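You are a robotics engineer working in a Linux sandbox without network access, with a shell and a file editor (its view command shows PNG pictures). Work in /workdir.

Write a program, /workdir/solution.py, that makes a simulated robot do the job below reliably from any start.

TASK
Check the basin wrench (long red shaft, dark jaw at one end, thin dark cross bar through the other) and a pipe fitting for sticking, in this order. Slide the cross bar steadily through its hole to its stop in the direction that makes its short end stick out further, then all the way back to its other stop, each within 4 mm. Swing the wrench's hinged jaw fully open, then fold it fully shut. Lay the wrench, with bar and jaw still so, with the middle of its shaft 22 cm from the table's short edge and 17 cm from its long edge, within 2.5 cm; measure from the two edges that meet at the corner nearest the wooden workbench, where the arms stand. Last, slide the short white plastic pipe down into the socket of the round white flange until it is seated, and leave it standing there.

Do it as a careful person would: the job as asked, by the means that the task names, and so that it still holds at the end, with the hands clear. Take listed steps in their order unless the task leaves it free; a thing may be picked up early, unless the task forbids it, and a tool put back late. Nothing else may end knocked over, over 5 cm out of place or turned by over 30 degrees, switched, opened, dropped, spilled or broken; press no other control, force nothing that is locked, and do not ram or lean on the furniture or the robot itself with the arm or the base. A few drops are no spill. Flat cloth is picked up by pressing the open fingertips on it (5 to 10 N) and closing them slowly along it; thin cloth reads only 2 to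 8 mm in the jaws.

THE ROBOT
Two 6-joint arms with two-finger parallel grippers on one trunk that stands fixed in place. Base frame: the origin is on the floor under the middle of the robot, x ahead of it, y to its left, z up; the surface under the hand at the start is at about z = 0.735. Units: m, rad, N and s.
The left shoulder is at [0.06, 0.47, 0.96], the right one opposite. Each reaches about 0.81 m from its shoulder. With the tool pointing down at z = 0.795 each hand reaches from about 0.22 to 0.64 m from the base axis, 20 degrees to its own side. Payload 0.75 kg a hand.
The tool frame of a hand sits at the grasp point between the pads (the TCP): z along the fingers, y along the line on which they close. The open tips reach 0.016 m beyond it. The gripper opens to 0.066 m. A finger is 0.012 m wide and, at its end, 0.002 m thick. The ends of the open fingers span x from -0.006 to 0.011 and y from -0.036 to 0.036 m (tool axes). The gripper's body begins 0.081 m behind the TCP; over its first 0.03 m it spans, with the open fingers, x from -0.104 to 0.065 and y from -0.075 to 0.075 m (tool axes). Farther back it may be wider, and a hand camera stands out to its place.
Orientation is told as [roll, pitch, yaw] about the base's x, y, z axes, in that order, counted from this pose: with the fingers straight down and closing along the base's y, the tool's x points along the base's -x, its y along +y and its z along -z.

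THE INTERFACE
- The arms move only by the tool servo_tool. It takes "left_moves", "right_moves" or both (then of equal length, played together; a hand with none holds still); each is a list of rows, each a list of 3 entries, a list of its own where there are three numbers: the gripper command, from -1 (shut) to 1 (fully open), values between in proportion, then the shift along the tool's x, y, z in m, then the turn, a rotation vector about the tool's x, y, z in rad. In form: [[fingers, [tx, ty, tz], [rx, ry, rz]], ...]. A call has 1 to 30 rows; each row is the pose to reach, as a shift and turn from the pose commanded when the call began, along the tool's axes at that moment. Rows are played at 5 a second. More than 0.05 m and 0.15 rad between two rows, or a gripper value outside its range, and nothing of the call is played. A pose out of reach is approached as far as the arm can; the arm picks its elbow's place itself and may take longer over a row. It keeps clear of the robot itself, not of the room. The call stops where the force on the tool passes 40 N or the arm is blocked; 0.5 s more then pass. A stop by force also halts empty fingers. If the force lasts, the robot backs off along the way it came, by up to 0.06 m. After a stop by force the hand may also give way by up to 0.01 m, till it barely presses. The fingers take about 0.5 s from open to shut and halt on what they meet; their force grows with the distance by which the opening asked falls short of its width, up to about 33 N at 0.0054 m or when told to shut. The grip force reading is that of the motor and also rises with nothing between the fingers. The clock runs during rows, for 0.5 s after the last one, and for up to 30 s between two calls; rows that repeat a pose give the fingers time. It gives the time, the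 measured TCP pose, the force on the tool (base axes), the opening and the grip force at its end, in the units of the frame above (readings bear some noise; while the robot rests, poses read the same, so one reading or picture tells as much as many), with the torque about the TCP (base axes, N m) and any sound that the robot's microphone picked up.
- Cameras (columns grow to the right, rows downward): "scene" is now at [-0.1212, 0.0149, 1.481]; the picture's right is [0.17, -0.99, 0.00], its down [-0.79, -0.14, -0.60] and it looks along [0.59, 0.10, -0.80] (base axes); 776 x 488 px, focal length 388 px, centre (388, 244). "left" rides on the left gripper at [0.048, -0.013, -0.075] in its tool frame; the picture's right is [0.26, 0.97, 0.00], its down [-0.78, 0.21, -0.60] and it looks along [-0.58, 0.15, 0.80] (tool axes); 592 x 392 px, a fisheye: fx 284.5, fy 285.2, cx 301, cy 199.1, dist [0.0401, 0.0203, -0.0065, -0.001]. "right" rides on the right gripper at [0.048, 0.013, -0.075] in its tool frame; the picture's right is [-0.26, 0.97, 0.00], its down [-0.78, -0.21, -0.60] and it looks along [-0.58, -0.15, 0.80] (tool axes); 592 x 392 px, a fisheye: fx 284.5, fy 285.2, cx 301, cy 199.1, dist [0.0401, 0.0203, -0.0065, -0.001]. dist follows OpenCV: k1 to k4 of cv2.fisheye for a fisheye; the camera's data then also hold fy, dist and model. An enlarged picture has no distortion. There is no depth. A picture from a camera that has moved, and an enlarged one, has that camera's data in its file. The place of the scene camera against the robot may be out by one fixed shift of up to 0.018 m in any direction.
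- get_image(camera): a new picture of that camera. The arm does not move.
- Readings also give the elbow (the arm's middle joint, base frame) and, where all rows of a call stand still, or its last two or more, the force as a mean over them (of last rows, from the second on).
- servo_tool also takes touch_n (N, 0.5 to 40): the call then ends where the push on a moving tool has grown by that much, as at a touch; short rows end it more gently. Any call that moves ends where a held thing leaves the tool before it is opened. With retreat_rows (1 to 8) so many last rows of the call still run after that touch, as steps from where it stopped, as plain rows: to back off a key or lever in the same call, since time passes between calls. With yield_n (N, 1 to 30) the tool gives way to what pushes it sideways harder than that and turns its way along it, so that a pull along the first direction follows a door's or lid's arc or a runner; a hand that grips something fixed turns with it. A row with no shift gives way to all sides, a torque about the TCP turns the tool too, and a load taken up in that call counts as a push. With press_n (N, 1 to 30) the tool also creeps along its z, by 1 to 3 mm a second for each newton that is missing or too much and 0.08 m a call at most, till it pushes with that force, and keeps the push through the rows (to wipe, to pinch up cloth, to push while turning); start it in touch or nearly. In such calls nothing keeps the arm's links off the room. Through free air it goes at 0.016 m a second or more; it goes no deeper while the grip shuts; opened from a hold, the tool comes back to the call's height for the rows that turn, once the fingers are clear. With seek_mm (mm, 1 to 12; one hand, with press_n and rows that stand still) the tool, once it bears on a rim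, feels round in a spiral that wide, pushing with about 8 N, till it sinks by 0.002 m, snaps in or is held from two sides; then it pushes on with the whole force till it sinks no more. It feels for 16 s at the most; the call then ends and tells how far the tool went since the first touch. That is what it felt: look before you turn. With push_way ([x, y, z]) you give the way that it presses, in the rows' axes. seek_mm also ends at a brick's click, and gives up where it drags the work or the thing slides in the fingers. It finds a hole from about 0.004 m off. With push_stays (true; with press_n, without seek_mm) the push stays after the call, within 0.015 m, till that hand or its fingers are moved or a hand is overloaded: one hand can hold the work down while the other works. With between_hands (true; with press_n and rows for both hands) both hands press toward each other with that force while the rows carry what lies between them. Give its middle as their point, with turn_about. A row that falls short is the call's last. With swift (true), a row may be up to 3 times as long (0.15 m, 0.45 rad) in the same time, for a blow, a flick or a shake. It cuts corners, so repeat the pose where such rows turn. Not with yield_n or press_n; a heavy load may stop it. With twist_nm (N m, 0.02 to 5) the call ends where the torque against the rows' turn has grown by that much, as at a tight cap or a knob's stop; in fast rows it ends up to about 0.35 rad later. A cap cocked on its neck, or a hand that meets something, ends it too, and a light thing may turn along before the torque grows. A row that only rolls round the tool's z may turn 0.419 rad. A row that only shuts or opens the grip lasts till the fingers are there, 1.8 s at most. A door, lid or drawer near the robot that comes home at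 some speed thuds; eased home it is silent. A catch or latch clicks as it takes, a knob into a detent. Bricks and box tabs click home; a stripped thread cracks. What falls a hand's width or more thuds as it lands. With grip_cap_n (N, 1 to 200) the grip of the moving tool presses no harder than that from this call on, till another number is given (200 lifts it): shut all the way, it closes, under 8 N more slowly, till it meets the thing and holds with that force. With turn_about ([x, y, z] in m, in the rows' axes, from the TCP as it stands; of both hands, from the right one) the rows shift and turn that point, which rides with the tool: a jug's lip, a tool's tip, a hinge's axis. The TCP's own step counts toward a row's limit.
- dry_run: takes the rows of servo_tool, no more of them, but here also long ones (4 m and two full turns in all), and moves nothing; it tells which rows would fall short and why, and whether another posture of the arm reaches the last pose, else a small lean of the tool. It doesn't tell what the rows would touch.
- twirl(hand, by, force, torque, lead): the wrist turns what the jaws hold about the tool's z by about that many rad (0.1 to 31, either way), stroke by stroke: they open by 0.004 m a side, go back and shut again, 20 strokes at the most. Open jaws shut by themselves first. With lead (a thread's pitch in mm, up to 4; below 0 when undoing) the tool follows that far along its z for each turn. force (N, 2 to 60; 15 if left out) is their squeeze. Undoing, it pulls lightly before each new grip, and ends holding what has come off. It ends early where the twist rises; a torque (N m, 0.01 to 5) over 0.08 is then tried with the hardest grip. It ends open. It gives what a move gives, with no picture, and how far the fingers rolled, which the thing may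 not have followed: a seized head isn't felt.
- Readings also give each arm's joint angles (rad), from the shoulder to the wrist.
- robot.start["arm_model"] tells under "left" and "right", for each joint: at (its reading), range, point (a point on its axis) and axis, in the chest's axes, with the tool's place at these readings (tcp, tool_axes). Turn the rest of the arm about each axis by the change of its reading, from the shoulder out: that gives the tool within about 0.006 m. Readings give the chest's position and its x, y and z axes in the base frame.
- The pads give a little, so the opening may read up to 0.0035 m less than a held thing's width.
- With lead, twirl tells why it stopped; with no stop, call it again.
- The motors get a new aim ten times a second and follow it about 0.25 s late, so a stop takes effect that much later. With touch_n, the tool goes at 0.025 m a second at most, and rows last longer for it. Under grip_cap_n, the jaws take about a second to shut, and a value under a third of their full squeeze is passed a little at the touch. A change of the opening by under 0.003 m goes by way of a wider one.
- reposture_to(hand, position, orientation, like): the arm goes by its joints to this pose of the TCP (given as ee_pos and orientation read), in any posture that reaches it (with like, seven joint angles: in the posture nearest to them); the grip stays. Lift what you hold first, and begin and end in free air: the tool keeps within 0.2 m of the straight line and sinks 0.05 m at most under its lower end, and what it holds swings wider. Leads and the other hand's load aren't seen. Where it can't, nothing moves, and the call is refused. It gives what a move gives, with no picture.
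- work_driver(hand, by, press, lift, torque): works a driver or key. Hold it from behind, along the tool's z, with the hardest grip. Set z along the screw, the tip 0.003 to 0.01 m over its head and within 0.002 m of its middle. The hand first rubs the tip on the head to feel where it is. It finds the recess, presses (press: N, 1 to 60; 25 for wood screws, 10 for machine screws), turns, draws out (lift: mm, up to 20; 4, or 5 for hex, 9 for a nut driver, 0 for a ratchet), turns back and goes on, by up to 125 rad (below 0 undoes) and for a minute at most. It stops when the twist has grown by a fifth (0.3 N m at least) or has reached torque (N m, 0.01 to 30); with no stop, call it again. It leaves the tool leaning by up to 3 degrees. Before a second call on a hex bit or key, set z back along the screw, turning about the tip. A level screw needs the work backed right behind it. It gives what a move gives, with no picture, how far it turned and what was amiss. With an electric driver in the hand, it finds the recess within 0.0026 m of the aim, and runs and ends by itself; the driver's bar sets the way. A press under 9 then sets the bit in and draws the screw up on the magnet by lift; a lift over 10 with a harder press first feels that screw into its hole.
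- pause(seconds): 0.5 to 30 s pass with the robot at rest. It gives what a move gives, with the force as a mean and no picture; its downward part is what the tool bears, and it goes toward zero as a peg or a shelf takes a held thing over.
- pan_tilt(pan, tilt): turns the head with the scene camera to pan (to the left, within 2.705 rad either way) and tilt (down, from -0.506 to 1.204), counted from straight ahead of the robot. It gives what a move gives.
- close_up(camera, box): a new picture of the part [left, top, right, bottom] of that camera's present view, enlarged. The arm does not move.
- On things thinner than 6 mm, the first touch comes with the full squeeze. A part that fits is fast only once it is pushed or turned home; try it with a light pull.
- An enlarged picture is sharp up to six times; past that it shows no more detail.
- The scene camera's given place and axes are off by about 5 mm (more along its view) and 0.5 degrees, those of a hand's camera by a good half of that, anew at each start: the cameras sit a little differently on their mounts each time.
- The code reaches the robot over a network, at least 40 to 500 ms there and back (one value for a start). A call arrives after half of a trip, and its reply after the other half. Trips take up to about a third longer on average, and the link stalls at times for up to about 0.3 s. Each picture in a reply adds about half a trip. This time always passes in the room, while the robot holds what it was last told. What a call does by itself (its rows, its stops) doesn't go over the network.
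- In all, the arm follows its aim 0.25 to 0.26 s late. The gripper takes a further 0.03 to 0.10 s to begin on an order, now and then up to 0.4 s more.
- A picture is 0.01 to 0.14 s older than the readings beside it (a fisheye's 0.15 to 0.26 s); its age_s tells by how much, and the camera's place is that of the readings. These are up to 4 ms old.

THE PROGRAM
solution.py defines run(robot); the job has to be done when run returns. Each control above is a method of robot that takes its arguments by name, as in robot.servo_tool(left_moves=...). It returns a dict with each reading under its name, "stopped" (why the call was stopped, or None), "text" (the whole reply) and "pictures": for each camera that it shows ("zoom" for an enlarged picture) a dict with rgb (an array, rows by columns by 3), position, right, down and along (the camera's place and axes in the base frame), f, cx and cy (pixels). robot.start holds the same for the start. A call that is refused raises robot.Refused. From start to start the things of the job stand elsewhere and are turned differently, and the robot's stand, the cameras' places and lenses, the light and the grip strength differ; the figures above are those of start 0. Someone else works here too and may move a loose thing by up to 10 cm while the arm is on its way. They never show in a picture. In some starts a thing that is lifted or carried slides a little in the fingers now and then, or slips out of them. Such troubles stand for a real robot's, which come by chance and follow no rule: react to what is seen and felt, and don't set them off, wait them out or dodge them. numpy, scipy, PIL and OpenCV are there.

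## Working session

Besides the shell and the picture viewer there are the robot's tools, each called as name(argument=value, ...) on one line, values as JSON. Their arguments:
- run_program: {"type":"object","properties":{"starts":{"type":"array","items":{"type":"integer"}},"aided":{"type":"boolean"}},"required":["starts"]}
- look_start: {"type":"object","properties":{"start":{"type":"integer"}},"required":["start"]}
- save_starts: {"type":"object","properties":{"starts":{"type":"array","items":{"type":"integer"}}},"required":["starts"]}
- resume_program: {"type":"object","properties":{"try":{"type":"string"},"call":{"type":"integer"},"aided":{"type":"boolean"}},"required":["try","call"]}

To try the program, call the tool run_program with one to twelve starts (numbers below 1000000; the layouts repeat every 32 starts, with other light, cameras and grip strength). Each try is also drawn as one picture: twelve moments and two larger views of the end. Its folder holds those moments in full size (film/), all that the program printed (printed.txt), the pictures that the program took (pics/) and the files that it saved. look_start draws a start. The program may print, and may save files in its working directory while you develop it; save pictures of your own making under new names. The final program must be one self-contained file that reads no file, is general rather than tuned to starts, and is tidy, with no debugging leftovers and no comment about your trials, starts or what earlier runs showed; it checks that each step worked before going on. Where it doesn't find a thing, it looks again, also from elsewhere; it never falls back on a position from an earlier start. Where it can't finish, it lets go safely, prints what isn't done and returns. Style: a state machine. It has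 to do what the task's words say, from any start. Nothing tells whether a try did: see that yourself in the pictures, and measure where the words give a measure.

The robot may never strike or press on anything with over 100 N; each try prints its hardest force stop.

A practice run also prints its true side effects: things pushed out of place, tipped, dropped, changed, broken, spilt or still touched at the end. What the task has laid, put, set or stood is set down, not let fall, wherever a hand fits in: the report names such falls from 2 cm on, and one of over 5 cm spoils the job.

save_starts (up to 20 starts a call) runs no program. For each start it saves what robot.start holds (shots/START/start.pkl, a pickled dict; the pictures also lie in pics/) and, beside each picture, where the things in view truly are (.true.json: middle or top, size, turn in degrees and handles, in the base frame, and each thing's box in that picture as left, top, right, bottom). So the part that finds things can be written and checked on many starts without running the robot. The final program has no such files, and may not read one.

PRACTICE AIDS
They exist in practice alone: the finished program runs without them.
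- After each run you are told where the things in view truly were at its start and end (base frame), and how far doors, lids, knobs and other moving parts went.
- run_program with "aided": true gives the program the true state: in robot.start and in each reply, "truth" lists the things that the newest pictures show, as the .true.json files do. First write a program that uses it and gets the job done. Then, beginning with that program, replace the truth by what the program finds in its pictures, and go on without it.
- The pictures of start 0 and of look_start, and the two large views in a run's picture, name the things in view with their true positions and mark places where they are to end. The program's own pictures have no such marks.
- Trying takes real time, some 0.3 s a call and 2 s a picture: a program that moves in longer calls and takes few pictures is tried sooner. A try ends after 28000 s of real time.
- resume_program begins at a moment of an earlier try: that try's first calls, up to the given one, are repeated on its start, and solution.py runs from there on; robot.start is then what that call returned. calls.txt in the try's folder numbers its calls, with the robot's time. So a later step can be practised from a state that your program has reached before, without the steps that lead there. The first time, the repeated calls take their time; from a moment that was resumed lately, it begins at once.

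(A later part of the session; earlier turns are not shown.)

```bash
cd /workdir; cat src/a_geo.py src/b_fit.py
```

```text
import collections
import copy
import itertools
import time  # dev

import cv2
import numpy as np
from scipy.optimize import least_squares
from scipy.spatial.transform import Rotation

X, Y, Z = np.eye(3)
DOWN = np.diag([-1.0, 1.0, -1.0])
TABLE = 0.735


class Trouble(Exception):
    """A step did not go as it should."""


# ---------------------------------------------------------------- geometry

def first_of(row):
    return row[0]


def norm(v):
    return np.linalg.norm(v, axis=-1)


def unit(v):
    v = np.asarray(v, float)
    return v / (norm(v)[..., None] + 1e-12)


def turn(rotvec):
    return cv2.Rodrigues(np.array(rotvec, float))[0]


def rotvec(R):
    return Rotation.from_matrix(R).as_rotvec()


def nearest_rotation(M):
    u, _, vt = np.linalg.svd(M)
    return u @ vt


def frame(R=np.eye(3), p=(0, 0, 0)):
    T = np.eye(4)
    T[:3, :3], T[:3, 3] = R, p
    return T


def flat_frame(x, y, z, yaw):
    return frame(turn(Z * yaw), (x, y, z))


def yaw_of(T):
    return np.arctan2(T[1, 0], T[0, 0])


def wrap(angle):
    return (angle + np.pi) % (2 * np.pi) - np.pi


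def apply(T, points):
    return np.asarray(points, float) @ T[:3, :3].T + T[:3, 3]


def inv(T):
    return frame(T[:3, :3].T, -T[:3, :3].T @ T[:3, 3])


def shifted(T, d):
    return frame(T[:3, :3], T[:3, 3] + d)


def nudged(T, x):
    """T shifted by x[:3] and turned about its own origin by x[3:], both in the outer axes."""
    return frame(turn(x[3:6]) @ T[:3, :3], T[:3, 3] + x[:3])


def swung(T, point, rotation):
    """T turned about a point."""
    R = turn(rotation)
    return frame(R, point - R @ point) @ T


def gap(A, B):
    """The shift and turn that nudge A to B."""
    return np.r_[B[:3, 3] - A[:3, 3], rotvec(B[:3, :3] @ A[:3, :3].T)]


def between(A, B, step=0.01, angle=0.05):
    """Poses on the straight way from A to B, without A."""
    g = gap(A, B)
    n = int(max(1, np.ceil(norm(g[:3]) / step), np.ceil(norm(g[3:]) / angle)))
    return [nudged(A, g * i / n) for i in range(1, n + 1)]


def ring(centre, axis, radius, n=32):
    a = unit(axis)
    u = unit(np.cross(a, Z if abs(a[2]) < 0.9 else X))
    t = np.linspace(0, 2 * np.pi, n, endpoint=False)[:, None]
    return np.asarray(centre, float) + radius * (np.cos(t) * u + np.sin(t) * np.cross(a, u))


def rod(a, b, radius, n=32):
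    d = np.subtract(b, a)
    return np.vstack([ring(a, d, radius, n), ring(b, d, radius, n)])


def prism(outline, z0, z1):
    return np.array([(x, y, z) for x, y in outline for z in (z0, z1)], float)


def whiteness(rgb):
    """The colour of the lit table: that of a picture's bright parts."""
    colours = rgb[::4, ::4].reshape(-1, 3)
    return np.median(colours[colours.min(1) >= np.percentile(colours.min(1), 92)], 0)


class View:
    """An enlarged (undistorted) picture with its camera."""

    def __init__(self, data):
        self.rgb = data['rgb']
        self.white = whiteness(self.rgb)
        self.f = float(data['f'])
        self.centre = np.array([data['cx'], data['cy']], float)
        axes = np.array([data['right'], data['down'], data['along']], float).T
        self.told = frame(nearest_rotation(axes), data['position'])
        self.pose = self.told
        self.joints = None
        self.blind = None
        self.features = None

    @property
    def eye(self):
        return self.pose[:3, 3]

    def local(self, points):
        return (np.asarray(points, float) - self.eye) @ self.pose[:3, :3]

    def project(self, points):
        q = self.local(points)
        return q[..., :2] / np.maximum(q[..., 2:], 0.01) * self.f + self.centre

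    def local_ray(self, uv):
        m = (np.asarray(uv, float) - self.centre) / self.f
        return unit(np.concatenate([m, np.ones(m.shape[:-1] + (1,))], -1))

    def hit(self, uv, z):
        d = self.local_ray(uv) @ self.pose[:3, :3].T
        return self.eye + d * ((z - self.eye[2]) / d[..., 2])[..., None]

    def shows(self, points):
        uv, size = self.project(points), np.array(self.rgb.shape[1::-1])
        ok = (self.local(points)[..., 2] > 0.03) & ((uv > 3) & (uv < size - 4)).all(-1)
        if self.blind is not None:
            i = np.clip(np.round(uv), 0, size - 1).astype(int)
            ok &= ~self.blind[i[..., 1], i[..., 0]]
        return ok

    def glare(self, uv):
        """Whether the picture is burnt out at these pixels."""
        c, r = np.round(uv).astype(int).T
        return np.mean([self.rgb[r + i, c + j].min(-1) for i in (-2, 0, 2) for j in (-2, 0, 2)], 0) > 250

    def pixels(self):
        return np.dstack(np.meshgrid(*map(np.arange, self.rgb.shape[1::-1])))

    def from_above(self, middle, n, cell, z):
        """The picture laid on the plane z, n cells each way from the middle (rows run along y), and which cells it shows."""
        s = np.arange(-n, n + 1) * cell
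        x, y = np.meshgrid(middle[0] + s, middle[1] + s)
        points = np.dstack([x, y, np.full(x.shape, z)])
        uv = np.clip(self.project(points), -9999, 9999).astype(np.float32)
        smooth = cv2.GaussianBlur(self.rgb, (0, 0), max(0.3, 0.3 * cell * self.f / norm(points[n, n] - self.eye)))
        return cv2.remap(smooth, uv[..., 0], uv[..., 1], cv2.INTER_LINEAR, borderMode=cv2.BORDER_REPLICATE), self.shows(points)


# ---------------------------------------------------------------- fitting models to pictures

RED, DARK, PALE, BRIGHT = range(4)
FINE_REACHES = (0.004, 0.002, 0.001, 0.0005)


def edge_features(rgb, keenness=1.0):
    """Redness, darkness, faint and plain brightness, each in units of a clear edge's slope."""
    L = np.log(cv2.GaussianBlur(rgb.astype(np.float32), (0, 0), 1.0) + 6)
    light = L.mean(2)
    return np.dstack([(L[..., 0] - L[..., 1]) / 0.06, -light / 0.025, keenness * light / 0.006, light / 0.05])


def depth_in(hull, points):
    """How far 2D points lie inside a convex polygon (negative outside)."""
    e = unit(np.roll(hull, -1, 0) - hull)
    d = points[:, None] - hull
    return (e[:, 0] * d[..., 1] - e[:, 1] * d[..., 0]).min(1)


def along_polygon(corners, step):
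    sides = np.roll(corners, -1, 0) - corners
    ends = np.r_[0, np.cumsum(norm(sides))]
    s = np.arange(step / 2, ends[-1], step)
    i = np.searchsorted(ends, s, 'right') - 1
    tangents = unit(sides[i])
    return corners[i] + tangents * (s - ends[i])[:, None], tangents


def outline(view, bodies, poses):
    """Edge points as rows of body, point, tangent (in the body's frame) and kind.

    A body is a list of convex parts: corners, kind, spacing of edge points and, for a mere rim, the way it faces.
    Solid parts hide each other; a rim is hidden by later bodies alone."""
    hulls = []
    for b, (parts, T) in enumerate(zip(bodies, poses)):
        for corners, kind, step, *facing in parts:
            world = apply(T, corners)
            if facing and unit(view.eye - world[0]) @ T[:3, :3] @ facing[0] < 0.15:
                continue
            uv = view.project(world)
            i = cv2.convexHull(uv.astype(np.float32), returnPoints=False).ravel()
            if len(i) > 2:
                hulls.append((b, corners[i], uv[i], kind, step, not facing))
    rows = [np.zeros((0, 8))]
    for n, (b, corners, _, kind, step, solid) in enumerate(hulls):
        points, tangents = along_polygon(corners, step)
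        uv = view.project(apply(poses[b], points))
        ok = np.ones(len(uv), bool)
        for m, other in enumerate(hulls):
            if m != n and other[5] and (solid or other[0] > b):
                ok &= depth_in(other[2], uv) < -0.05
        rows.append(np.c_[np.full(len(uv), b), points, tangents, np.full(len(uv), kind)][ok])
    return np.vstack(rows)


def placed(samples, poses, ahead=0.0):
    world = np.empty((len(samples), 3))
    for b, T in enumerate(poses):
        mine = samples[:, 0] == b
        world[mine] = apply(T, samples[mine, 1:4] + ahead * samples[mine, 4:7])
    return world


def find_edges(view, samples, poses, reach):
    """For each edge point: pixel, normal, pixels per metre, and the offsets and strengths of nearby edges."""
    world = placed(samples, poses)
    uv = view.project(world)
    tangent = view.project(placed(samples, poses, 0.001)) - uv
    normal = unit(np.c_[tangent[:, 1], -tangent[:, 0]])
    scale = view.f / view.local(world)[:, 2]
    span = int(np.clip(reach * np.median(scale), 4, 90))
    steps = np.arange(-span - 5, span + 6)
    kind = samples[:, 7].astype(int)
    if view.features is None:
        view.features = edge_features(view.rgb)
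    profile = 0
    for k in np.linspace(-1, 1, 7):
        mid = uv + tangent * k * np.where(kind == RED, 4.0, 0.8)[:, None]
        q = (mid[:, None] + steps[:, None] * normal[:, None]).astype(np.float32)
        strip = cv2.remap(view.features, q[..., 0], q[..., 1], cv2.INTER_LINEAR, borderMode=cv2.BORDER_REPLICATE)
        profile = profile + strip[np.arange(len(uv)), :, kind] / 7
    slope = (profile[:, :-2] - profile[:, 2:]) / 2
    sharp = slope - cv2.filter2D(slope, -1, np.array([[0.5, 0, 0, 0, 0, 0, 0, 0, 0.5]]), borderType=cv2.BORDER_REPLICATE)
    slope = np.where((kind == PALE)[:, None], np.clip(sharp * np.sign(slope), 0, 2 * np.abs(slope)), slope)[:, 3:-3]
    a, b, c = slope[:, :-2], slope[:, 1:-1], slope[:, 2:]
    peak = (b > a) & (b >= c) & (b > 0.3)
    strength = np.where(peak, b * b / (1 + b * b), 0)
    offset = steps[5:-5] + np.where(peak, 0.5 * (a - c) / np.minimum(a - 2 * b + c, -1e-6), 0)
    best = np.argsort(-strength, 1)[:, :6]
    return uv, normal, scale, np.take_along_axis(offset, best, 1), np.take_along_axis(strength, best, 1)


class Fit:
    """Moves a model till its outline lies on the pictures' edges.

    poses_of(x) gives the bodies' poses; spread tells how far each part of x may be from the guess."""

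    def __init__(self, views, bodies, poses_of, guess, spread, reaches=(0.008, 0.004, 0.002)):
        guess, spread = np.array(guess, float), np.array(spread, float)
        free = np.flatnonzero(spread > 0)
        prior = np.diag(spread[free] ** -2.0)
        self.x, self.doubt = guess.copy(), spread.copy()
        self.samples, self.hit, self.glare = np.zeros((0, 8)), np.zeros(0), np.zeros(0)
        for reach in reaches:
            poses = poses_of(self.x)
            moved = [poses_of(self.x + 1e-5 * (np.arange(len(guess)) == j)) for j in free]
            rows = []
            marks = []  # dev
            for v, view in enumerate(views):
                samples = outline(view, bodies, poses)
                samples = samples[view.shows(placed(samples, poses))]
                if len(samples):
                    uv, normal, scale, offset, strength = find_edges(view, samples, poses, reach)
                    J = np.stack([((view.project(placed(samples, m)) - uv) * normal).sum(1) / 1e-5 for m in moved], 1)
                    rows.append((J, offset, strength, scale, samples, view.glare(uv)))
                    marks.append(np.c_[np.full(len(uv), v), uv, normal])  # dev
            if not rows:
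                return
            J, offset, strength, scale, self.samples, self.glare = (np.concatenate(c) for c in zip(*rows))
            self.marks = np.concatenate(marks)  # dev
            dx = np.zeros(len(free))
            for s in np.geomspace(reach / 2, max(reach / 10, 0.0002), 14):
                sigma = np.maximum(s * scale, 0.8)
                w = strength * np.exp(-0.5 * ((offset - (J @ dx)[:, None]) / sigma[:, None]) ** 2)
                w *= (0.3 / sigma ** 2 / (w.sum(1) + 0.15))[:, None]
                A = prior + J.T @ (J * w.sum(1)[:, None])
                dx = np.linalg.solve(A, J.T @ (w * offset).sum(1) + prior @ (guess - self.x)[free])
            self.x[free] += dx
            self.doubt[free] = np.sqrt(np.diag(np.linalg.inv(A)))
            near = np.abs(offset - (J @ dx)[:, None]) < np.maximum(0.0007 * scale, 1.5)[:, None]
            self.hit = (strength * near).max(1)

    def support(self, body=None, least=12):
        """The share of a body's outline that lies on edges; 0 if too little of it is in view. What is lost in glare counts for little."""
        mine = np.ones(len(self.hit), bool) if body is None else self.samples[:, 0] == body
        count = (1 - 0.75 * self.glare * (1 - self.hit))[mine].sum()
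        return self.hit[mine].sum() / max(count, least) if mine.sum() >= least / 2 else 0.0
```

```bash
cd /workdir; cat src/c_arm.py
```

```text
# ---------------------------------------------------------------- the arms

JOINTS = [0, 1, 3, 4, 5, 6]
OPEN = 0.066
TIP = 0.016
FINGERTIPS = np.array([[0.004, -OPEN / 2, TIP], [0.004, OPEN / 2, TIP]])
WEDGE = np.array([(0.0086, 0, TIP), (-0.0012, 0, TIP), (0.0086, 0.0014, TIP), (0.0133, 0.002, -0.008),
                  (0.0133, 0.0124, -0.008), (-0.0093, 0.002, -0.008), (-0.0093, 0.0124, -0.008)])
KNUCKLE = np.array([(x, y, -0.04) for x in (-0.019, 0.019) for y in (0.004, 0.03)])
FINGERS = [[((WEDGE + Y * OPEN / 2) * [1, side, 1], DARK, 0.0005) for side in (-1, 1)]]
HAND_BODY = np.array([(x, y, z) for x in (-0.104, -0.02, 0.065) for y in (-0.075, 0, 0.075) for z in (-0.081, -0.125)]
                     + [(x, y, -0.23) for x in (-0.05, 0.05) for y in (-0.05, 0.05)])
HAND_OUTLINE = np.vstack([HAND_BODY] + [np.linspace((0.012, 0.038, TIP), (0.03, 0.075, -0.081), 12) * [x, y, 1]
                                        for x in (-1, 1) for y in (-1, 1)])
STAND_FRONT, STAND_TOP = 0.17, 0.835
TALL_CLUTTER = 0.07
SHOULDER_STRENGTH, COMPLIANCE = 17.2, 0.003
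TRUST = np.array([0.6, 0.6, 0.6, 0.3, 0.3, 0.3])


class Chain:
    """The kinematics of one arm."""

    def __init__(self, model, chest):
        self.at = np.array(model['at'])[JOINTS]
        self.range = np.array(model['range'])[JOINTS]
        self.points = apply(chest, np.array(model['point'])[JOINTS])
        self.axes = unit(np.array(model['axis'])[JOINTS]) @ chest[:3, :3].T
        self.tool = chest @ frame(nearest_rotation(np.array(model['tool_axes']).T), model['tcp'])
        T, J, points = self.forward(np.zeros(6))
        self.home = T, points, J[3:].T

    def forward(self, q):
        """The tool's pose, the Jacobian and the joints' places."""
        T = np.eye(4)
        points, axes = np.empty((2, 6, 3))
        for j, (a, p, d) in enumerate(zip(self.axes, self.points, q - self.at)):
            points[j], axes[j] = T[:3, :3] @ p + T[:3, 3], T[:3, :3] @ a
            R = turn(a * d)
            T = T @ frame(R, p - R @ p)
        T = T @ self.tool
        return T, np.vstack([np.cross(axes, T[:3, 3] - points).T, axes.T]), points

    def pose(self, q):
        return self.forward(q)[0]

    def posture(self, T):
        """The joint angles that reach T with the elbow up and the wrist bent forward, or None."""
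        home, points, axes = self.home
        shoulder, out = points[1], np.cross(axes[1], Z)
        upper, fore = points[2] - shoulder, points[4] - points[2]
        wrist = apply(T @ inv(home), points[4]) - shoulder
        a, b, c = norm(upper), norm(fore), norm(wrist)
        if not abs(a - b) < c < a + b:
            return None
        lean = np.arctan2(norm(wrist[:2]), wrist[2])
        q1 = np.arctan2(np.cross(out, wrist) @ axes[0], out @ wrist)
        q2 = lean - np.arccos((a * a + c * c - b * b) / (2 * a * c)) - np.arctan2(upper @ out, upper[2])
        q3 = lean + np.arccos((b * b + c * c - a * a) / (2 * b * c)) - np.arctan2(fore @ out, fore[2]) - q2
        basis = np.array([axes[3], axes[4], np.cross(axes[3], axes[4])])
        M = basis @ (turn(axes[0] * q1) @ turn(axes[1] * (q2 + q3))).T @ T[:3, :3] @ home[:3, :3].T @ basis.T
        q4, q5 = np.arctan2(M[1, 0], -M[2, 0]), np.arctan2(np.hypot(M[1, 0], M[2, 0]), M[0, 0])
        q6 = np.arctan2(M[0, 1], M[0, 2]) * np.sign(axes[3] @ axes[5])
        return np.array([q1, q2, q3, q4, q5, q6])

    def margin(self, q):
        return np.minimum(q - self.range[:, 0], self.range[:, 1] - q).min()


class Arm:
    """One arm. Poses are true ones: the joints' zero errors are taken out, and their friction is aimed past."""

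    def __init__(self, robot, side):
        self.robot, self.side = robot, side
        start = robot.start
        chest = frame(nearest_rotation(np.array(start['chest axes']).T), start['chest position'])
        self.chain = Chain(start['arm_model'][side], chest)
        self.shoulder = self.chain.points[1]
        self.base, self.zero = np.eye(4), np.zeros(6)
        self.fingers, self.weight, self.strength = 1.0, 0.0, SHOULDER_STRENGTH
        self.read(start)
        self.mount = self.told_mount = inv(self.chain.pose(self.q)) @ View(start['pictures'][side]).told
        self.blind = None
        self.aim = self.q + self.lags(self.q).mean(0)

    def read(self, reply):
        side = self.side
        R = Rotation.from_euler('xyz', reply[side + '_orientation']).as_matrix() @ DOWN
        self.q = self.joints_at(frame(R, reply[side + '_ee_pos']), np.array(reply[side + '_joint angles'])[JOINTS])
        self.width = reply[side + '_grip_width']
        self.bearing = reply[side + '_force'][2]
        self.stopped = reply.get('stopped') or ('it fell short' if 'out of reach' in reply.get('text', '') else None)

    def joints_at(self, T, near):
        A, J, _ = self.chain.forward(near)
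        weight = np.array([5.0, 5, 5, 1, 1, 1])
        J = J * weight[:, None]
        return near + np.linalg.solve(J.T @ J + 0.003 * np.eye(6), J.T @ (gap(A, T) * weight))

    @property
    def pose(self):
        return self.base @ self.chain.pose(self.q + self.zero)

    def azimuth(self, point):
        return np.arctan2(point[1] - self.shoulder[1], point[0] - self.shoulder[0])

    def lags(self, q):
        """How far the aim must lie from each joint to move it down, and to move it up its range."""
        T, J, points = self.chain.forward(q)
        reach = 0.5 * (norm((points[4] - points[1])[:2]) + norm((T[:3, 3] - points[1])[:2]))
        return np.array([[-0.003, -0.010 - 0.06 * reach, -0.0115, -0.0015, -0.003, -0.0015],
                         [0.003, 0.002, 0.001, 0.0015, 0.003, 0.0015]]) + np.outer([0.008, COMPLIANCE], J[2] * self.weight)

    def give(self, force):
        """How far the tool must be sent beyond what it touches to press down with this force."""
        return force * COMPLIANCE * (self.chain.forward(self.q)[1][2] ** 2).sum()

    def play(self, aims, fingers=None):
        """Sends joint aims as rows."""
        fingers = self.fingers if fingers is None else float(fingers)
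        for k in range(0, len(aims), 30):
            back = inv(self.chain.pose(self.aim))
            steps = [back @ self.chain.pose(a) for a in aims[k:k + 30]]
            rows = [[fingers, D[:3, 3].tolist(), rotvec(D[:3, :3]).tolist()] for D in steps]
            self.read(self.robot.servo_tool(**{self.side + '_moves': rows}))
            self.fingers, self.aim = fingers, aims[k + len(rows) - 1]
            if self.stopped:
                self.aim = self.q.copy()
                raise Trouble('the %s arm was stopped: %s' % (self.side, self.stopped))

    def run_joints(self, path, free=True):
        """Runs through true joint angles. In free air, where the arm ends tells where its aim lies."""
        aim, aims = self.aim, []
        held, way = self.q.copy(), np.zeros(6)
        for q in np.array(path) - self.zero:
            low, high = self.lags(q)
            moves = np.abs(q - held) > 0.001
            way = np.where(moves, np.sign(q - held), way)
            held = np.where(moves, q, held)
            target = np.where(moves, q + np.where(way > 0, high, low), aim)
            g = gap(self.chain.pose(aim), self.chain.pose(target))
            n = int(max(1, np.ceil(norm(g[:3]) / 0.045), np.ceil(norm(g[3:]) / 0.135)))
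            aims += list(np.linspace(aim, target, n + 1)[1:])
            aim = target
        before = self.q, self.aim  # dev
        self.play(aims + [aim])
        keep('move', [], side=self.side, q0=before[0], aim0=before[1], aims=np.array(aims), path=np.array(path) - self.zero, q=self.q, way=way, free=free, width=self.width)  # dev
        if free:
            low, high = self.lags(self.q)
            self.aim = self.aim + (way != 0) * TRUST * (self.q + np.where(way > 0, high, low) - self.aim)

    def relax(self):
        """Stops pushing on or holding up whatever the hand is at."""
        self.weight = 0.0
        self.play(list(np.linspace(self.aim, self.q + self.lags(self.q).mean(0), 3)[1:]))

    def room(self, T):
        """How far the hand keeps from the robot's stand and the arm's own foot."""
        points = apply(T, HAND_OUTLINE)
        stand = np.maximum(points[:, 0] - STAND_FRONT, points[:, 2] - STAND_TOP)
        return min(stand.min(), norm((points - self.shoulder)[:, :2]).min() - 0.14)

    def strain(self, q):
        """Grows as a posture nears a joint's end, a straight elbow or wrist, or the stand; infinite where it is no good."""
        slack = np.array([(self.chain.margin(q - self.zero) - 0.03) / 0.25, (q[2] - 0.8) / 0.55,
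                          (q[4] - 0.2) / 0.35, (self.room(self.chain.pose(q)) - 0.005) / 0.02])
        return np.inf if slack.min() < 0 else (np.maximum(0, 1 - slack) ** 2).sum()

    def joint_path(self, poses, start=None):
        """True joint angles for poses in a row, or None if the arm cannot run through them. A joint may fall a little short at its end."""
        path, back, last = [], inv(self.base), start
        for T in poses:
            q = self.chain.posture(back @ T)
            if q is None:
                return None
            near = self.zero if last is None else last
            q = near + wrap(q - near)
            if self.chain.margin(q - self.zero) < -0.06 or (last is not None and np.abs(q - last).max() > 2.0):
                return None
            last = np.clip(q - self.zero, *(self.chain.range + [0.01, -0.01]).T) + self.zero
            path.append(last)
        return path

    def cost(self, poses):
        """How awkward it is to run through these poses; infinite if it cannot be done."""
        path = self.joint_path(poses)
        return np.inf if path is None else max(map(self.strain, path))

    def moment(self, q, weight):
        """The torque that the arm and its load put on the shoulder."""
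        T, _, points = self.chain.forward(q)
        return norm((np.array([points[2], points[4], T[:3, 3]]) - points[1])[:, :2]) @ [12, 18, 4.5 + weight]

    def can_carry(self, poses, weight):
        """Whether the shoulder is strong enough to rise wherever these poses ask it to."""
        path = self.joint_path(poses)
        return path is not None and all(b[1] >= a[1] or self.moment(a, weight) < self.strength for a, b in zip(path, path[1:]))

    def travel(self, T, height, load=np.zeros((0, 3))):
        """Goes to T by turning the joints evenly. On the way the shoulder lifts the fingers and their load
        (points in the tool's frame) to a height above the table, and the hand's body over the tall things too."""
        def clearance(q):
            pose = self.chain.pose(q)
            lowest = [apply(pose, points)[:, 2].min() - TABLE for points in (np.vstack([FINGERTIPS, load]), HAND_BODY)]
            return np.r_[lowest, self.room(pose)]

        goal = self.joint_path([T])
        if goal is None:
            raise Trouble('a pose is out of the %s arm\'s reach' % self.side)
        start, end = self.q + self.zero, goal[0]
        distance = max(norm(gap(self.pose, T)[:3]) / 0.033, norm(end - start) / 0.13)
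        n = int(distance * (1.5 if len(load) else 1)) + 3
        ease = (1 - np.cos(np.linspace(0, np.pi, n + 1)[1:])) / 4 + np.linspace(0, 0.5, n + 1)[1:]
        path = start + np.outer(ease, end - start)
        first, last = clearance(start), clearance(end)
        for i, q in enumerate(path[:-1], 1):
            least = np.min([[height, max(height, TALL_CLUTTER + 0.005), 0.035], first + 0.025 * i, last + 0.025 * (n - i)], 0)
            while (clearance(q) < least).any() and q[1] > -0.8:
                q[1] -= 0.005
        self.run_joints(path)

    def follow(self, poses, free=True):
        path = self.joint_path(poses, self.q + self.zero)
        if path is None:
            raise Trouble('a pose is out of the %s arm\'s reach' % self.side)
        self.run_joints(path, free)

    def go(self, T, step=0.015, free=True):
        self.follow(between(self.pose, T, step, step * 4 + 0.02), free)

    def grip(self, opening):
        """Sets the fingers; 0 shuts them hard."""
        self.play([self.aim] * 4, np.clip(2 * opening / OPEN - 1, -1, 1))

    def look(self, box=(60, 0, 540, 330)):
        view = View(self.robot.close_up(camera=self.side, box=list(box))['pictures']['zoom'])
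        view.joints = self.joints_at(view.told @ inv(self.told_mount), self.q)
        self.place(view)
        view.blind = self.blind if self.fingers > 0.9 else self.finger_mask(view)
        return view

    def place(self, view):
        view.pose = self.base @ self.chain.pose(view.joints + self.zero) @ self.mount

    def finger_mask(self, view):
        mask = np.zeros(view.rgb.shape[:2], np.uint8)
        for side in (-1, 1):
            corners = apply(view.pose @ inv(self.mount), (np.vstack([WEDGE, KNUCKLE]) + Y * self.width / 2) * [1, side, 1])
            cv2.fillConvexPoly(mask, cv2.convexHull(view.project(corners).astype(np.int32)), 1)
        dark = view.rgb.mean(2) < 0.35 * view.white.mean()
        return cv2.dilate(cv2.dilate(mask, np.ones((13, 13))) * dark, np.ones((7, 7))) > 0

    def viewpoint(self, target, distance, yaw=0.0, pitch=0.0, roll=0.0):
        """A good pose to look at a target from, near the one asked for, or None. The yaw counts from straight out."""
        options = []
        for lean, short in itertools.product((0, -0.15, 0.15, -0.3, -0.45), (0, 0.05, 0.1)):
            out = turn(Z * self.azimuth(target))
            R = out @ turn(Y * lean) @ turn(Z * yaw) @ turn(Y * pitch) @ turn(X * roll) @ DOWN
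            sight = self.mount[:3, 3] + self.mount[:3, :3] @ unit([0, -0.35, 1]) * distance
            T = frame(R, target - out @ X * short - R @ sight)
            if apply(T, np.vstack([FINGERTIPS, HAND_BODY]))[:, 2].min() > TABLE + 0.085:
                options.append((self.cost([T]) + 0.5 * abs(lean) + 3 * short, T))
        cost, T = min(options, key=first_of, default=(np.inf, None))
        return T if np.isfinite(cost) else None

    def calibrate(self, views):
        """Finds the joints' zero errors and the camera's seat from points that the views share. Tells whether it could."""
        grey = np.array([cv2.cvtColor(v.rgb, cv2.COLOR_RGB2GRAY) for v in views])
        dark = cv2.morphologyEx((grey.max(0) < 75).astype(np.uint8), cv2.MORPH_OPEN, np.ones((3, 3)))
        patches = cv2.connectedComponents(cv2.dilate(dark, np.ones((13, 13))))[1]
        self.blind = np.isin(patches, patches[-1]) & (patches > 0)
        sift, equalise = cv2.SIFT_create(1500, contrastThreshold=0.008), cv2.createCLAHE(3, (6, 6))
        found = [sift.detectAndCompute(equalise.apply(g), (~self.blind).astype(np.uint8)) for g in grey]
        pairs = []
        for i, j in itertools.combinations(range(len(views)), 2):
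            a, b = shared_points(found[i], found[j], views[i])
            pairs += [(i, j, *u, *v) for u, v in zip(views[i].local_ray(a), views[j].local_ray(b))]
        if len(pairs) < 200:
            return False
        pairs = np.array(pairs)
        first, second = pairs[:, :2].T.astype(int)
        tips = self.seen_fingertips(views)
        spread = np.array([0.001, 0.003, 0.01, 0.1, 0.1, 0.2, 0.004, 0.004, 0.004, 0.005, 0.005, 0.005])

        def misses(x):
            mount = nudged(self.told_mount, x[6:])
            T = np.array([self.chain.pose(v.joints + x[:6]) @ mount for v in views])
            a = np.einsum('nij,nj->ni', T[first, :3, :3], pairs[:, 2:5])
            b = np.einsum('nij,nj->ni', T[second, :3, :3], pairs[:, 5:8])
            stride = T[second, :3, 3] - T[first, :3, 3]
            na, nb = np.cross(stride, a), np.cross(stride, b)
            pixels = (na * b).sum(1) / np.hypot(norm(na), norm(nb)) * views[0].f
            pixels = np.sign(pixels) * softness * np.sqrt(np.log1p((pixels / softness) ** 2))
            seat = [] if tips is None else (apply(mount, tips) - FINGERTIPS).ravel() / 0.0003
            return np.r_[pixels, seat, 2 * x / spread]

        x = np.zeros(12)
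        for softness in (20, 4, 1):
            fit = least_squares(misses, x, x_scale=spread)
            x = fit.x
        log('calibrated', self.side, len(views), len(pairs), tips is not None, np.degrees(x[:6]).round(2), (x[6:9] * 1000).round(1), np.degrees(x[9:]).round(2), np.median(np.abs(fit.fun)).round(2))  # dev
        if tips is None or np.median(np.abs(fit.fun)) > 0.5:
            return False
        self.base, self.zero, self.mount = np.eye(4), x[:6], nudged(self.told_mount, x[6:])
        for view in views:
            view.blind = self.blind
            self.place(view)
        return True

    def seen_fingertips(self, views):
        """The open fingertips in the camera's frame, from each pixel's brightest moment; None if they are unclear."""
        view = copy.copy(views[0])
        view.rgb = np.max([v.rgb for v in views], 0)
        view.pose, view.features = self.told_mount, None
        view.blind = np.min([norm(view.pixels() - uv) for uv in view.project(FINGERTIPS)], 0) > view.f / 6

        def poses(x):
            return [frame(turn(Z * x[3]), x[:3])]

        fit = Fit([view], FINGERS, poses, np.zeros(4), [0.005, 0.005, 0.005, 0.007], (0.012, 0.006, 0.003, 0.001))
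        return view.local(apply(poses(fit.x)[0], FINGERTIPS)) if fit.support() > 0.7 else None


def shared_points(first, second, view):
    """The pixels of two pictures that show the same points."""
    none = np.zeros((2, 0, 2))
    if min(len(first[0]), len(second[0])) < 15:
        return none
    good = [a for a, b in cv2.BFMatcher().knnMatch(first[1], second[1], k=2) if a.distance < 0.75 * b.distance]
    if len(good) < 15:
        return none
    a = np.array([first[0][m.queryIdx].pt for m in good])
    b = np.array([second[0][m.trainIdx].pt for m in good])
    K = np.array([[view.f, 0, view.centre[0]], [0, view.f, view.centre[1]], [0, 0, 1]])
    ok = cv2.findEssentialMat(a, b, K, cv2.RANSAC, 0.999, 0.8)[1]
    if ok is None or ok.sum() < 12:
        return none
    keep = np.flatnonzero(ok)[::max(1, int(ok.sum()) // 80)]
    return a[keep], b[keep]
```

```bash
cd /workdir; cat src/d_things.py
```

```text
# ---------------------------------------------------------------- the things

class Chart:
    """A view as seen from above, to try a thing at all places of a square at once."""

    def __init__(self, view, thing, middle, radius):
        self.view, self.thing, self.middle = view, thing, np.array(middle[:2])
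        self.n, self.pad = int(radius / thing.cell), int(thing.size / thing.cell) + 4
        self.layers, self.answers = {}, {}

    def layer(self, level):
        if level not in self.layers:
            rgb, shown = self.view.from_above(self.middle, self.n + self.pad, self.thing.cell, TABLE + 0.008 * level + 0.001)
            features = edge_features(rgb)
            slopes = [cv2.Sobel(features, cv2.CV_32F, dx, 1 - dx) / 8 for dx in (1, 0)]
            self.layers[level] = shown, *slopes, self.thing.paint(cv2.blur(rgb, (3, 3)), self.view.white)
        return self.layers[level]

    def answer(self, level, kind, way):
        """Where there is an edge of this kind that faces this way; with no kind, where the colour suits."""
        if (level, kind, way) not in self.answers:
            shown, gx, gy, value = self.layer(level)
            if kind is not None:
                gx, gy = gx[..., kind], gy[..., kind]
                slope = gx ** 2 + gy ** 2 + 1e-6
                facing = -(gx * np.cos(way * np.pi / 12) + gy * np.sin(way * np.pi / 12)) / np.sqrt(slope)
                value = (facing if kind == PALE else np.maximum(facing, 0)) ** 10 * slope / (1 + slope)
            self.answers[level, kind, way] = np.dstack([value * shown, shown]).astype(np.float32)
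        return self.answers[level, kind, way]

    def tally(self, points, kinds=None, angles=0.0):
        """The mean answer at these points, for each shift of them; it fades where too few of them are in view."""
        size = 2 * self.n + 1
        cells = np.clip(np.round((points[:, :2] - self.middle) / self.thing.cell).astype(int) + self.pad, 0, 2 * self.pad)
        levels = np.round((points[:, 2] - TABLE) / 0.008).astype(int)
        ways = np.round(angles * 12 / np.pi).astype(int) % 24
        total = np.zeros((size, size, 2), np.float32)
        for r, c, *key in np.broadcast(cells[:, 1], cells[:, 0], levels, kinds, ways):
            total += self.answer(*key)[r:r + size, c:c + size]
        return total[..., 0] / np.maximum(total[..., 1], max(0.55 * total[self.n, self.n, 1], 0.2 * len(points)))


class Thing:
    """A thing that lies flat; x holds its x, y, z and yaw, and whatever else of it can move."""

    cell = 0.002
    reaches = (0.006, 0.003, 0.002, 0.001)
    period = 2 * np.pi
    weight = 0.0

    def __init__(self):
        self.x = np.array(self.rest, float)
        self.placed = False
        self.misses = []

    def poses(self, x):
        return [flat_frame(*x[:4])] * len(self.bodies)

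    @property
    def pose(self):
        return flat_frame(*self.x[:4])

    def paint(self, rgb, white):
        """How well colours suit the thing, from 0 to 1."""
        L = np.log(rgb + 6.0) - np.log(white + 6.0)
        return np.clip((L.mean(-1) + 1.5) / 0.5, 0, 1) * np.clip((0.55 - np.ptp(L, axis=-1)) / 0.2, 0, 1)

    def likeness(self, chart, poses):
        """How much each place of a chart looks like the thing, from 0 to 1."""
        view = chart.view
        samples = outline(view, self.bodies, poses)
        samples = samples[::1 + len(samples) // 130]
        points = placed(samples, poses)
        along = view.hit(view.project(placed(samples, poses, 0.001)), points[:, 2]) - points
        edges = chart.tally(points, samples[:, 7].astype(int), np.arctan2(along[:, 0], -along[:, 1]))
        return edges * chart.tally(apply(poses[0], self.core)) ** 2

    def search(self, view, middle, radius, swing=np.pi, count=4, allowed=None):
        """Rough places within a square where a picture looks like the thing, the best first, each with its likeness."""
        chart = Chart(view, self, middle, radius)
        step = 1.6 * self.cell / self.size
        n = int(min(swing, self.period / 2) / step + 0.5)
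        yaws = self.x[3] + np.arange(-n, n + 1) * step
        s = np.arange(-chart.n, chart.n + 1) * self.cell
        places = np.dstack(np.meshgrid(middle[0] + s, middle[1] + s))
        best, turns = np.zeros((2, len(s), len(s)))
        for yaw in yaws:
            score = self.likeness(chart, self.poses(np.r_[middle[:2], self.x[2], yaw, self.x[4:]]))
            turns[score > best] = yaw
            best = np.maximum(best, score)
        if allowed is not None:
            best *= allowed(places, turns)
        found = []
        for _ in range(count):
            r, c = np.unravel_index(best.argmax(), best.shape)
            found.append((best[r, c], np.r_[places[r, c], self.x[2], turns[r, c], self.x[4:]]))
            cv2.circle(best, (int(c), int(r)), 2 if radius < 0.05 else 6, 0, -1)
        return found

    def fit(self, views, guess, reaches=None):
        return Fit(views, self.bodies, self.poses, guess, self.spread, reaches or self.reaches)

    def merit(self, view, fit):
        return fit.support()

    def sightings(self, views, *square, **options):
        """Fits to the views from the places that a search of the first one gives, the best first, each with its score."""
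        found = [(likeness, self.fit(views, x)) for likeness, x in self.search(views[0], *square, **options) if likeness > 0.02]
        return sorted(((likeness * self.merit(views[0], fit), fit) for likeness, fit in found), key=first_of, reverse=True)

    def adopt(self, views, fit):
        self.x = fit.x

    def track(self, views):
        """Looks for the thing near its last place. Tells whether it is there."""
        keep('track', views, name=self.name, x=self.x, radius=0.025)  # dev
        found = self.sightings(views, self.x, 0.025, 0.25) + self.sightings(views, self.x, 0.005, 0.03, count=1)
        fits = [(self.merit(views[0], fit), fit) for score, fit in found if score > 0.45 * self.least_score]
        merit, fit = max(fits, key=first_of, default=(0, None))
        log('   track', self.name, [(round(float(score), 2), round(float(fit.support()), 2), ((fit.x - self.x)[:4] * 1000).round().tolist()) for score, fit in sorted(found, key=lambda f: -f[1].support())[:1]])  # dev
        if merit > self.least_support:
            self.adopt(views, fit)
        return merit > self.least_support

    def in_depth(self, views, radius):
        """Its place, with the height, as views from several sides have it; None if they don't show it."""
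        fits = []
        for height in (0, -0.005, 0.005):
            trial = copy.copy(self)
            trial.x = np.r_[self.x[:2], self.x[2] + height, self.x[3:]]
            fits += [Fit(views, self.bodies, self.poses, fit.x, np.r_[self.spread[:2], 0.005, self.spread[3:]], self.reaches)
                     for _, fit in trial.sightings(views, trial.x, radius, 0.12, count=2)[:1]]
        best = max(fits, key=Fit.support, default=None)
        log('   depth', [(round(float(f.support()), 2), round((f.x[2] - self.x[2]) * 1000, 1)) for f in fits])  # dev
        return best.x if best and best.support() > self.least_support else None

    def missed(self):
        self.misses.append(self.x)
        self.placed = not self.refuted(self.x)

    def refuted(self, x):
        """Whether a hand has twice failed to find it there."""
        return sum(norm(x[:2] - miss[:2]) < 0.02 for miss in self.misses) > 1

    def discs(self, x=None, top=True):
        """The room that it takes, as rows of x, y, the height of its top or bottom, and a radius."""
        poses = self.poses(self.x if x is None else x)
        return np.vstack([np.c_[apply(T, d[:, :3])[:, :2], TABLE + d[:, 2] * top, d[:, 3]] for T, d in zip(poses, self.room)])


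def spots(a, b, height, radius, n=1):
    return np.c_[np.linspace(a, b, n), np.full(n, height), np.full(n, radius)]


SLIDE, ANGLE = 4, 5
SHAFT_RADIUS = 0.0088
BAR_TRAVEL = 0.030
BAR_LINE = np.array([[-0.1210, -0.0218], [-0.1231, -0.0064], [-0.1238, 0.0166], [-0.1248, 0.0346],
                     [-0.1277, 0.0546], [-0.1341, 0.0766], [-0.1432, 0.1002]])
CAP_LENGTH = 0.0047
JAW_TRAVEL = np.radians(60)
JAW_PIVOT = np.array([0.1408, 0.0039, 0.001])


def wrench_bodies():
    line = np.c_[BAR_LINE, np.full(len(BAR_LINE), -0.001)]
    shaft = [(rod([-0.14, 0, -0.001], [0.126, 0, 0.001], SHAFT_RADIUS), RED, 0.003),
             (prism([(0.125, -0.0082), (0.1396, -0.0082), (0.1396, 0.0082), (0.125, 0.0082)], -0.01, 0.012), DARK, 0.0015)]
    bar = [(rod(a, b, 0.0043, 16), DARK, 0.002) for a, b in zip(line, line[1:])]
    bar.append((rod(line[0], line[0] + CAP_LENGTH * unit(line[0] - line[1]), 0.0063, 24), DARK, 0.001))
    back = [(0.0008, 0.0122), (0.0109, 0.0082), (0.0121, -0.0307), (0.0026, -0.0399), (0.0002, -0.029)]
    hook = [(0.0026, -0.0399), (-0.0131, -0.0352), (-0.0142, -0.0196), (0.0002, -0.018)]
    jaw = [(prism(part, -0.0087, 0.0087), DARK, 0.0015) for part in (back, hook)]
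    return [shaft, bar, jaw]


class Wrench(Thing):
    """Origin in the shaft's middle, x toward the jaw, y toward the bar's long end; the bar slides and the jaw turns."""

    name = 'basin wrench'
    size = 0.19
    cell = 0.003
    weight = 5.0
    rest = (0, 0, TABLE + 0.009, 0, 0.01, 0)
    spread = (0.01, 0.01, 0, 0.04, 0.01, 0.1)
    bodies = wrench_bodies()
    head = [bodies[0], [], bodies[2] + [(ring([0.0005, -0.0009, 0.0122], Z, 0.0039, 24), BRIGHT, 0.0007, Z)]]
    core = np.linspace([-0.13, 0, 0], [0.12, 0, 0], 26)
    room = [spots((-0.133, 0), (0.135, 0), 0.02, 0.01, 24),
            np.vstack([spots(a, b, 0.014, 0.006, 3)[:2] for a, b in zip(BAR_LINE, BAR_LINE[1:])] + [spots(BAR_LINE[-1], 0, 0.014, 0.006)]),
            spots((0.002, 0.002), (-0.001, -0.026), 0.02, 0.014, 3)]
    least_score, least_support = 0.26, 0.4
    seen = None

    def merit(self, view, fit):
        """The shaft alone fits anywhere along itself, so the bar or the jaw must fit too."""
        return min(fit.support(), max(fit.support(1), fit.support(2)) - 0.04)

    def refined(self, views, fit):
        """The best fit with the bar and the jaw tried all along their ways. The shadow under the bar's cap passes for the cap,
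        so a fit one cap further out wins if it is nearly as good."""
        for body, j, travel, low in ((1, SLIDE, BAR_TRAVEL, -0.25), (2, ANGLE, JAW_TRAVEL, -0.12)):
            if fit.support(body) > 0:
                starts = [np.where(np.arange(6) == j, value, fit.x) for value in np.linspace(0, travel, 5)]
                fit = max([fit] + [self.fit(views, x) for x in starts], key=lambda f: f.support() * (low < f.x[j] / travel < 1.12))
        further = self.fit(views, fit.x + CAP_LENGTH * (np.arange(6) == SLIDE), (0.0015, 0.001))
        return further if further.support() > fit.support() - 0.045 or fit.x[SLIDE] < -CAP_LENGTH / 2 else fit

    def head_fit(self, views, x):
        """A fit to the head alone, whose bright rivet pins the hinge. In the whole, an error of length passes for a turn of the jaw."""
        starts = [np.r_[apply(flat_frame(*x[:4]), X * along), x[3:5], x[5] + along * swing]
                  for along in np.arange(-2, 3) * 0.002 for swing in (-30, 30)]
        return max((Fit(views, self.head, self.poses, start, (0.004, 0.004, 0, 0.01, 0, 0.1), FINE_REACHES[1:]) for start in starts),
                   key=lambda fit: fit.support(2))

    def adopt(self, views, fit):
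        """A part that is not seen well stays as it was."""
        fit = self.refined(views, fit)
        head = self.head_fit(views, fit.x) if fit.support(2) > 0 else fit
        cap = apply(self.poses(fit.x)[1], [*BAR_LINE[0], 0])
        self.seen = {SLIDE: fit.support(1) > 0.5 and fit.doubt[SLIDE] < 0.001 and any(view.shows(cap) for view in views),
                     ANGLE: head.support(2) > 0.55 and head.doubt[ANGLE] < 0.02}
        log('   parts', [round(float(fit.support(b)), 2) for b in range(3)], (fit.doubt * 1000).round(1), 'slide', round(fit.x[4] * 1000, 1), 'jaw', round(np.degrees(fit.x[5]), 1), round(np.degrees(head.x[5]), 1), round(float(head.support(2)), 2))  # dev
        self.x = np.where([self.seen.get(j, True) for j in range(6)], np.r_[fit.x[:ANGLE], head.x[ANGLE]], self.x)

    def poses(self, x):
        T = flat_frame(*x[:4])
        return [T, T @ frame(p=-Y * x[4]), T @ frame(turn(Z * x[5]), JAW_PIVOT)]

    def paint(self, rgb, white):
        L = np.log(rgb + 6.0) - np.log(white + 6.0)
        return np.clip((L[..., 0] - L[..., 1] - 0.15) / 0.25, 0, 1)


PIPE_LENGTH, PIPE_RADIUS = 0.110, 0.01065
PIPE_RIMS = (PIPE_RADIUS, PALE), (0.0079, DARK)


class Pipe(Thing):
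    """Origin in its middle, x along it."""

    name = 'white pipe'
    size = 0.09
    period = np.pi
    rest = (0, 0, TABLE + PIPE_RADIUS, 0)
    spread = (0.01, 0.01, 0, 0.08)
    bodies = [[(rod(-X * PIPE_LENGTH / 2, X * PIPE_LENGTH / 2, PIPE_RADIUS), PALE, 0.002)]
              + [(ring(way * PIPE_LENGTH / 2, X, radius), kind, 0.0015, way) for way in (X, -X) for radius, kind in PIPE_RIMS]]
    core = np.array([(x, y, 0) for x in np.linspace(-0.04, 0.04, 7) for y in (-0.007, 0, 0.007)])
    room = [spots((-0.046, 0), (0.046, 0), 2 * PIPE_RADIUS, 0.012, 9)]
    least_score, least_support = 0.19, 0.62
    halo = np.array([(x, y, 0) for x in np.linspace(-0.05, 0.05, 6) for y in (-0.03, -0.02, 0.02, 0.03)])
    beyond = np.array([(x, y, 0) for x in (0.068, 0.075, 0.082) for y in (-0.012, -0.006, 0, 0.006, 0.012)])

    def likeness(self, chart, poses):
        """Its shading runs along it, and stops at its ends."""
        grain, *ends = (chart.tally(apply(poses[0], points), PALE, yaw_of(poses[0]) + np.pi / 2)
                        for points in (self.core, self.beyond, -self.beyond))
        return super().likeness(chart, poses) * chart.tally(apply(poses[0], self.halo)) * grain * (1 - 0.8 * ends[0]) * (1 - 0.8 * ends[1])

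    def fit(self, views, guess):
        """The best fit from places across it, for its shadow may pass for a part of it, and then along it, for its ends are faint."""
        def best(guess, shifts, reaches):
            starts = [np.r_[apply(flat_frame(*guess), shift), guess[3]] for shift in shifts]
            return max((Thing.fit(self, views, x, reaches) for x in starts), key=lambda fit: self.merit(views[0], fit))

        across = best(guess, np.outer([0, -0.011, 0.011], Y), self.reaches)
        return best(across.x, np.outer([0, -1, 1, -2, 2, -3, 3, -4, 4], X * 0.003), self.reaches[2:])

    def merit(self, view, fit):
        """Its shading runs smoothly round it, unless a hand's shadow lies on it; another thing within the outline makes a step."""
        if view.joints is not None:
            return fit.support()
        T, s = flat_frame(*fit.x), np.linspace(-0.8, 0.8, 17)
        across = unit(np.cross(T[:3, 0], view.eye - T[:3, 3])) * PIPE_RADIUS
        points = apply(T, np.outer(np.linspace(-0.045, 0.045, 13), X))[:, None] + np.outer(s, across)
        uv, whole = view.project(points).astype(np.float32), view.shows(points).all(1)
        if whole.sum() < 3:
            return 0.0
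        light = cv2.remap(view.features[..., BRIGHT], uv[..., 0], uv[..., 1], cv2.INTER_LINEAR)[whole]
        roughness = np.median(np.polyfit(s, light.T, 3, full=True)[1]) / len(s)
        return fit.support() / (1 + (roughness / 1.8) ** 2)


PLATE_RADIUS, PLATE_TOP = 0.045, 0.006
BOSS_RADIUS, BOSS_TOP, BORE_RADIUS = 0.0164, 0.032, 0.0116


class Flange(Thing):
    """Origin under its middle."""

    name = 'flange'
    size = 0.05
    period = 0.0
    rest = (0, 0, TABLE, 0)
    spread = (0.01, 0.01, 0, 0)
    bodies = [[(ring(Z * PLATE_TOP, Z, PLATE_RADIUS, 48), PALE, 0.003, Z)],
              [(rod(Z * PLATE_TOP, Z * BOSS_TOP, BOSS_RADIUS), PALE, 0.002),
               (ring(Z * BOSS_TOP, Z, BOSS_RADIUS), PALE, 0.002, Z),
               (ring(Z * BOSS_TOP, Z, BORE_RADIUS), PALE, 0.001, Z)]]
    core = ring(Z * PLATE_TOP, Z, 0.036, 16)
    room = [spots((0, 0), 0, PLATE_TOP, PLATE_RADIUS), spots((0, 0), 0, BOSS_TOP, BOSS_RADIUS)]
    least_score, least_support = 0.3, 0.55


STANDING = Flange.bodies + [[(rod(Z * BOSS_TOP, Z * (PLATE_TOP + PIPE_LENGTH), PIPE_RADIUS), PALE, 0.004)]
                            + [(ring(Z * (PLATE_TOP + PIPE_LENGTH), Z, radius), kind, 0.001, Z) for radius, kind in PIPE_RIMS]]
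STANDING_SPREAD = (0.01, 0.01, 0.005, 0.015, 0.015)


def standing_poses(x):
    """The flange at x[:2], and the pipe in it, x[2] above its seat and leaning by x[3:]."""
    T = flat_frame(x[0], x[1], TABLE, 0)
    return [T, T, T @ frame(turn([x[3], x[4], 0]), Z * x[2])]


TABLE_HALF = np.array([0.61, 0.30])
TABLE_CORNERS = np.array([[1, 1], [-1, 1], [-1, -1], [1, -1]])


class Table(Thing):
    """Origin in the middle of its top, x along its long edges."""

    name = 'table'
    size = 0.7
    cell = 0.014
    period = np.pi
    reaches = (0.04, 0.02, 0.01, 0.005)
    rest = (0, 0, TABLE, 0)
    spread = (0.03, 0.03, 0, 0.05)
    bodies = [[(np.vstack([ring([*(c * (TABLE_HALF - 0.055)), z], Z, r) for c in TABLE_CORNERS
                           for z, r in ((0, 0.045), (-0.003, 0.052), (-0.01, 0.055))]), BRIGHT, 0.008)]]
    core = np.array([(x, y, 0) for x in np.linspace(-0.56, 0.56, 9) for y in np.linspace(-0.26, 0.26, 5)])

    def paint(self, rgb, white):
        """Anything but the brownish floor may be the table or lie on it."""
        L = np.log(rgb + 6.0) - np.log(white + 6.0)
        return 1 - np.clip((L[..., 0] - L[..., 2] - 0.15) / 0.1, 0, 1) * (L.mean(-1) > -1.2)

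    def inside(self, points):
        """How far points lie within its edges."""
        local = (np.asarray(points)[..., :2] - self.x[:2]) @ self.pose[:2, :2]
        return (TABLE_HALF - np.abs(local)).min(-1)
```

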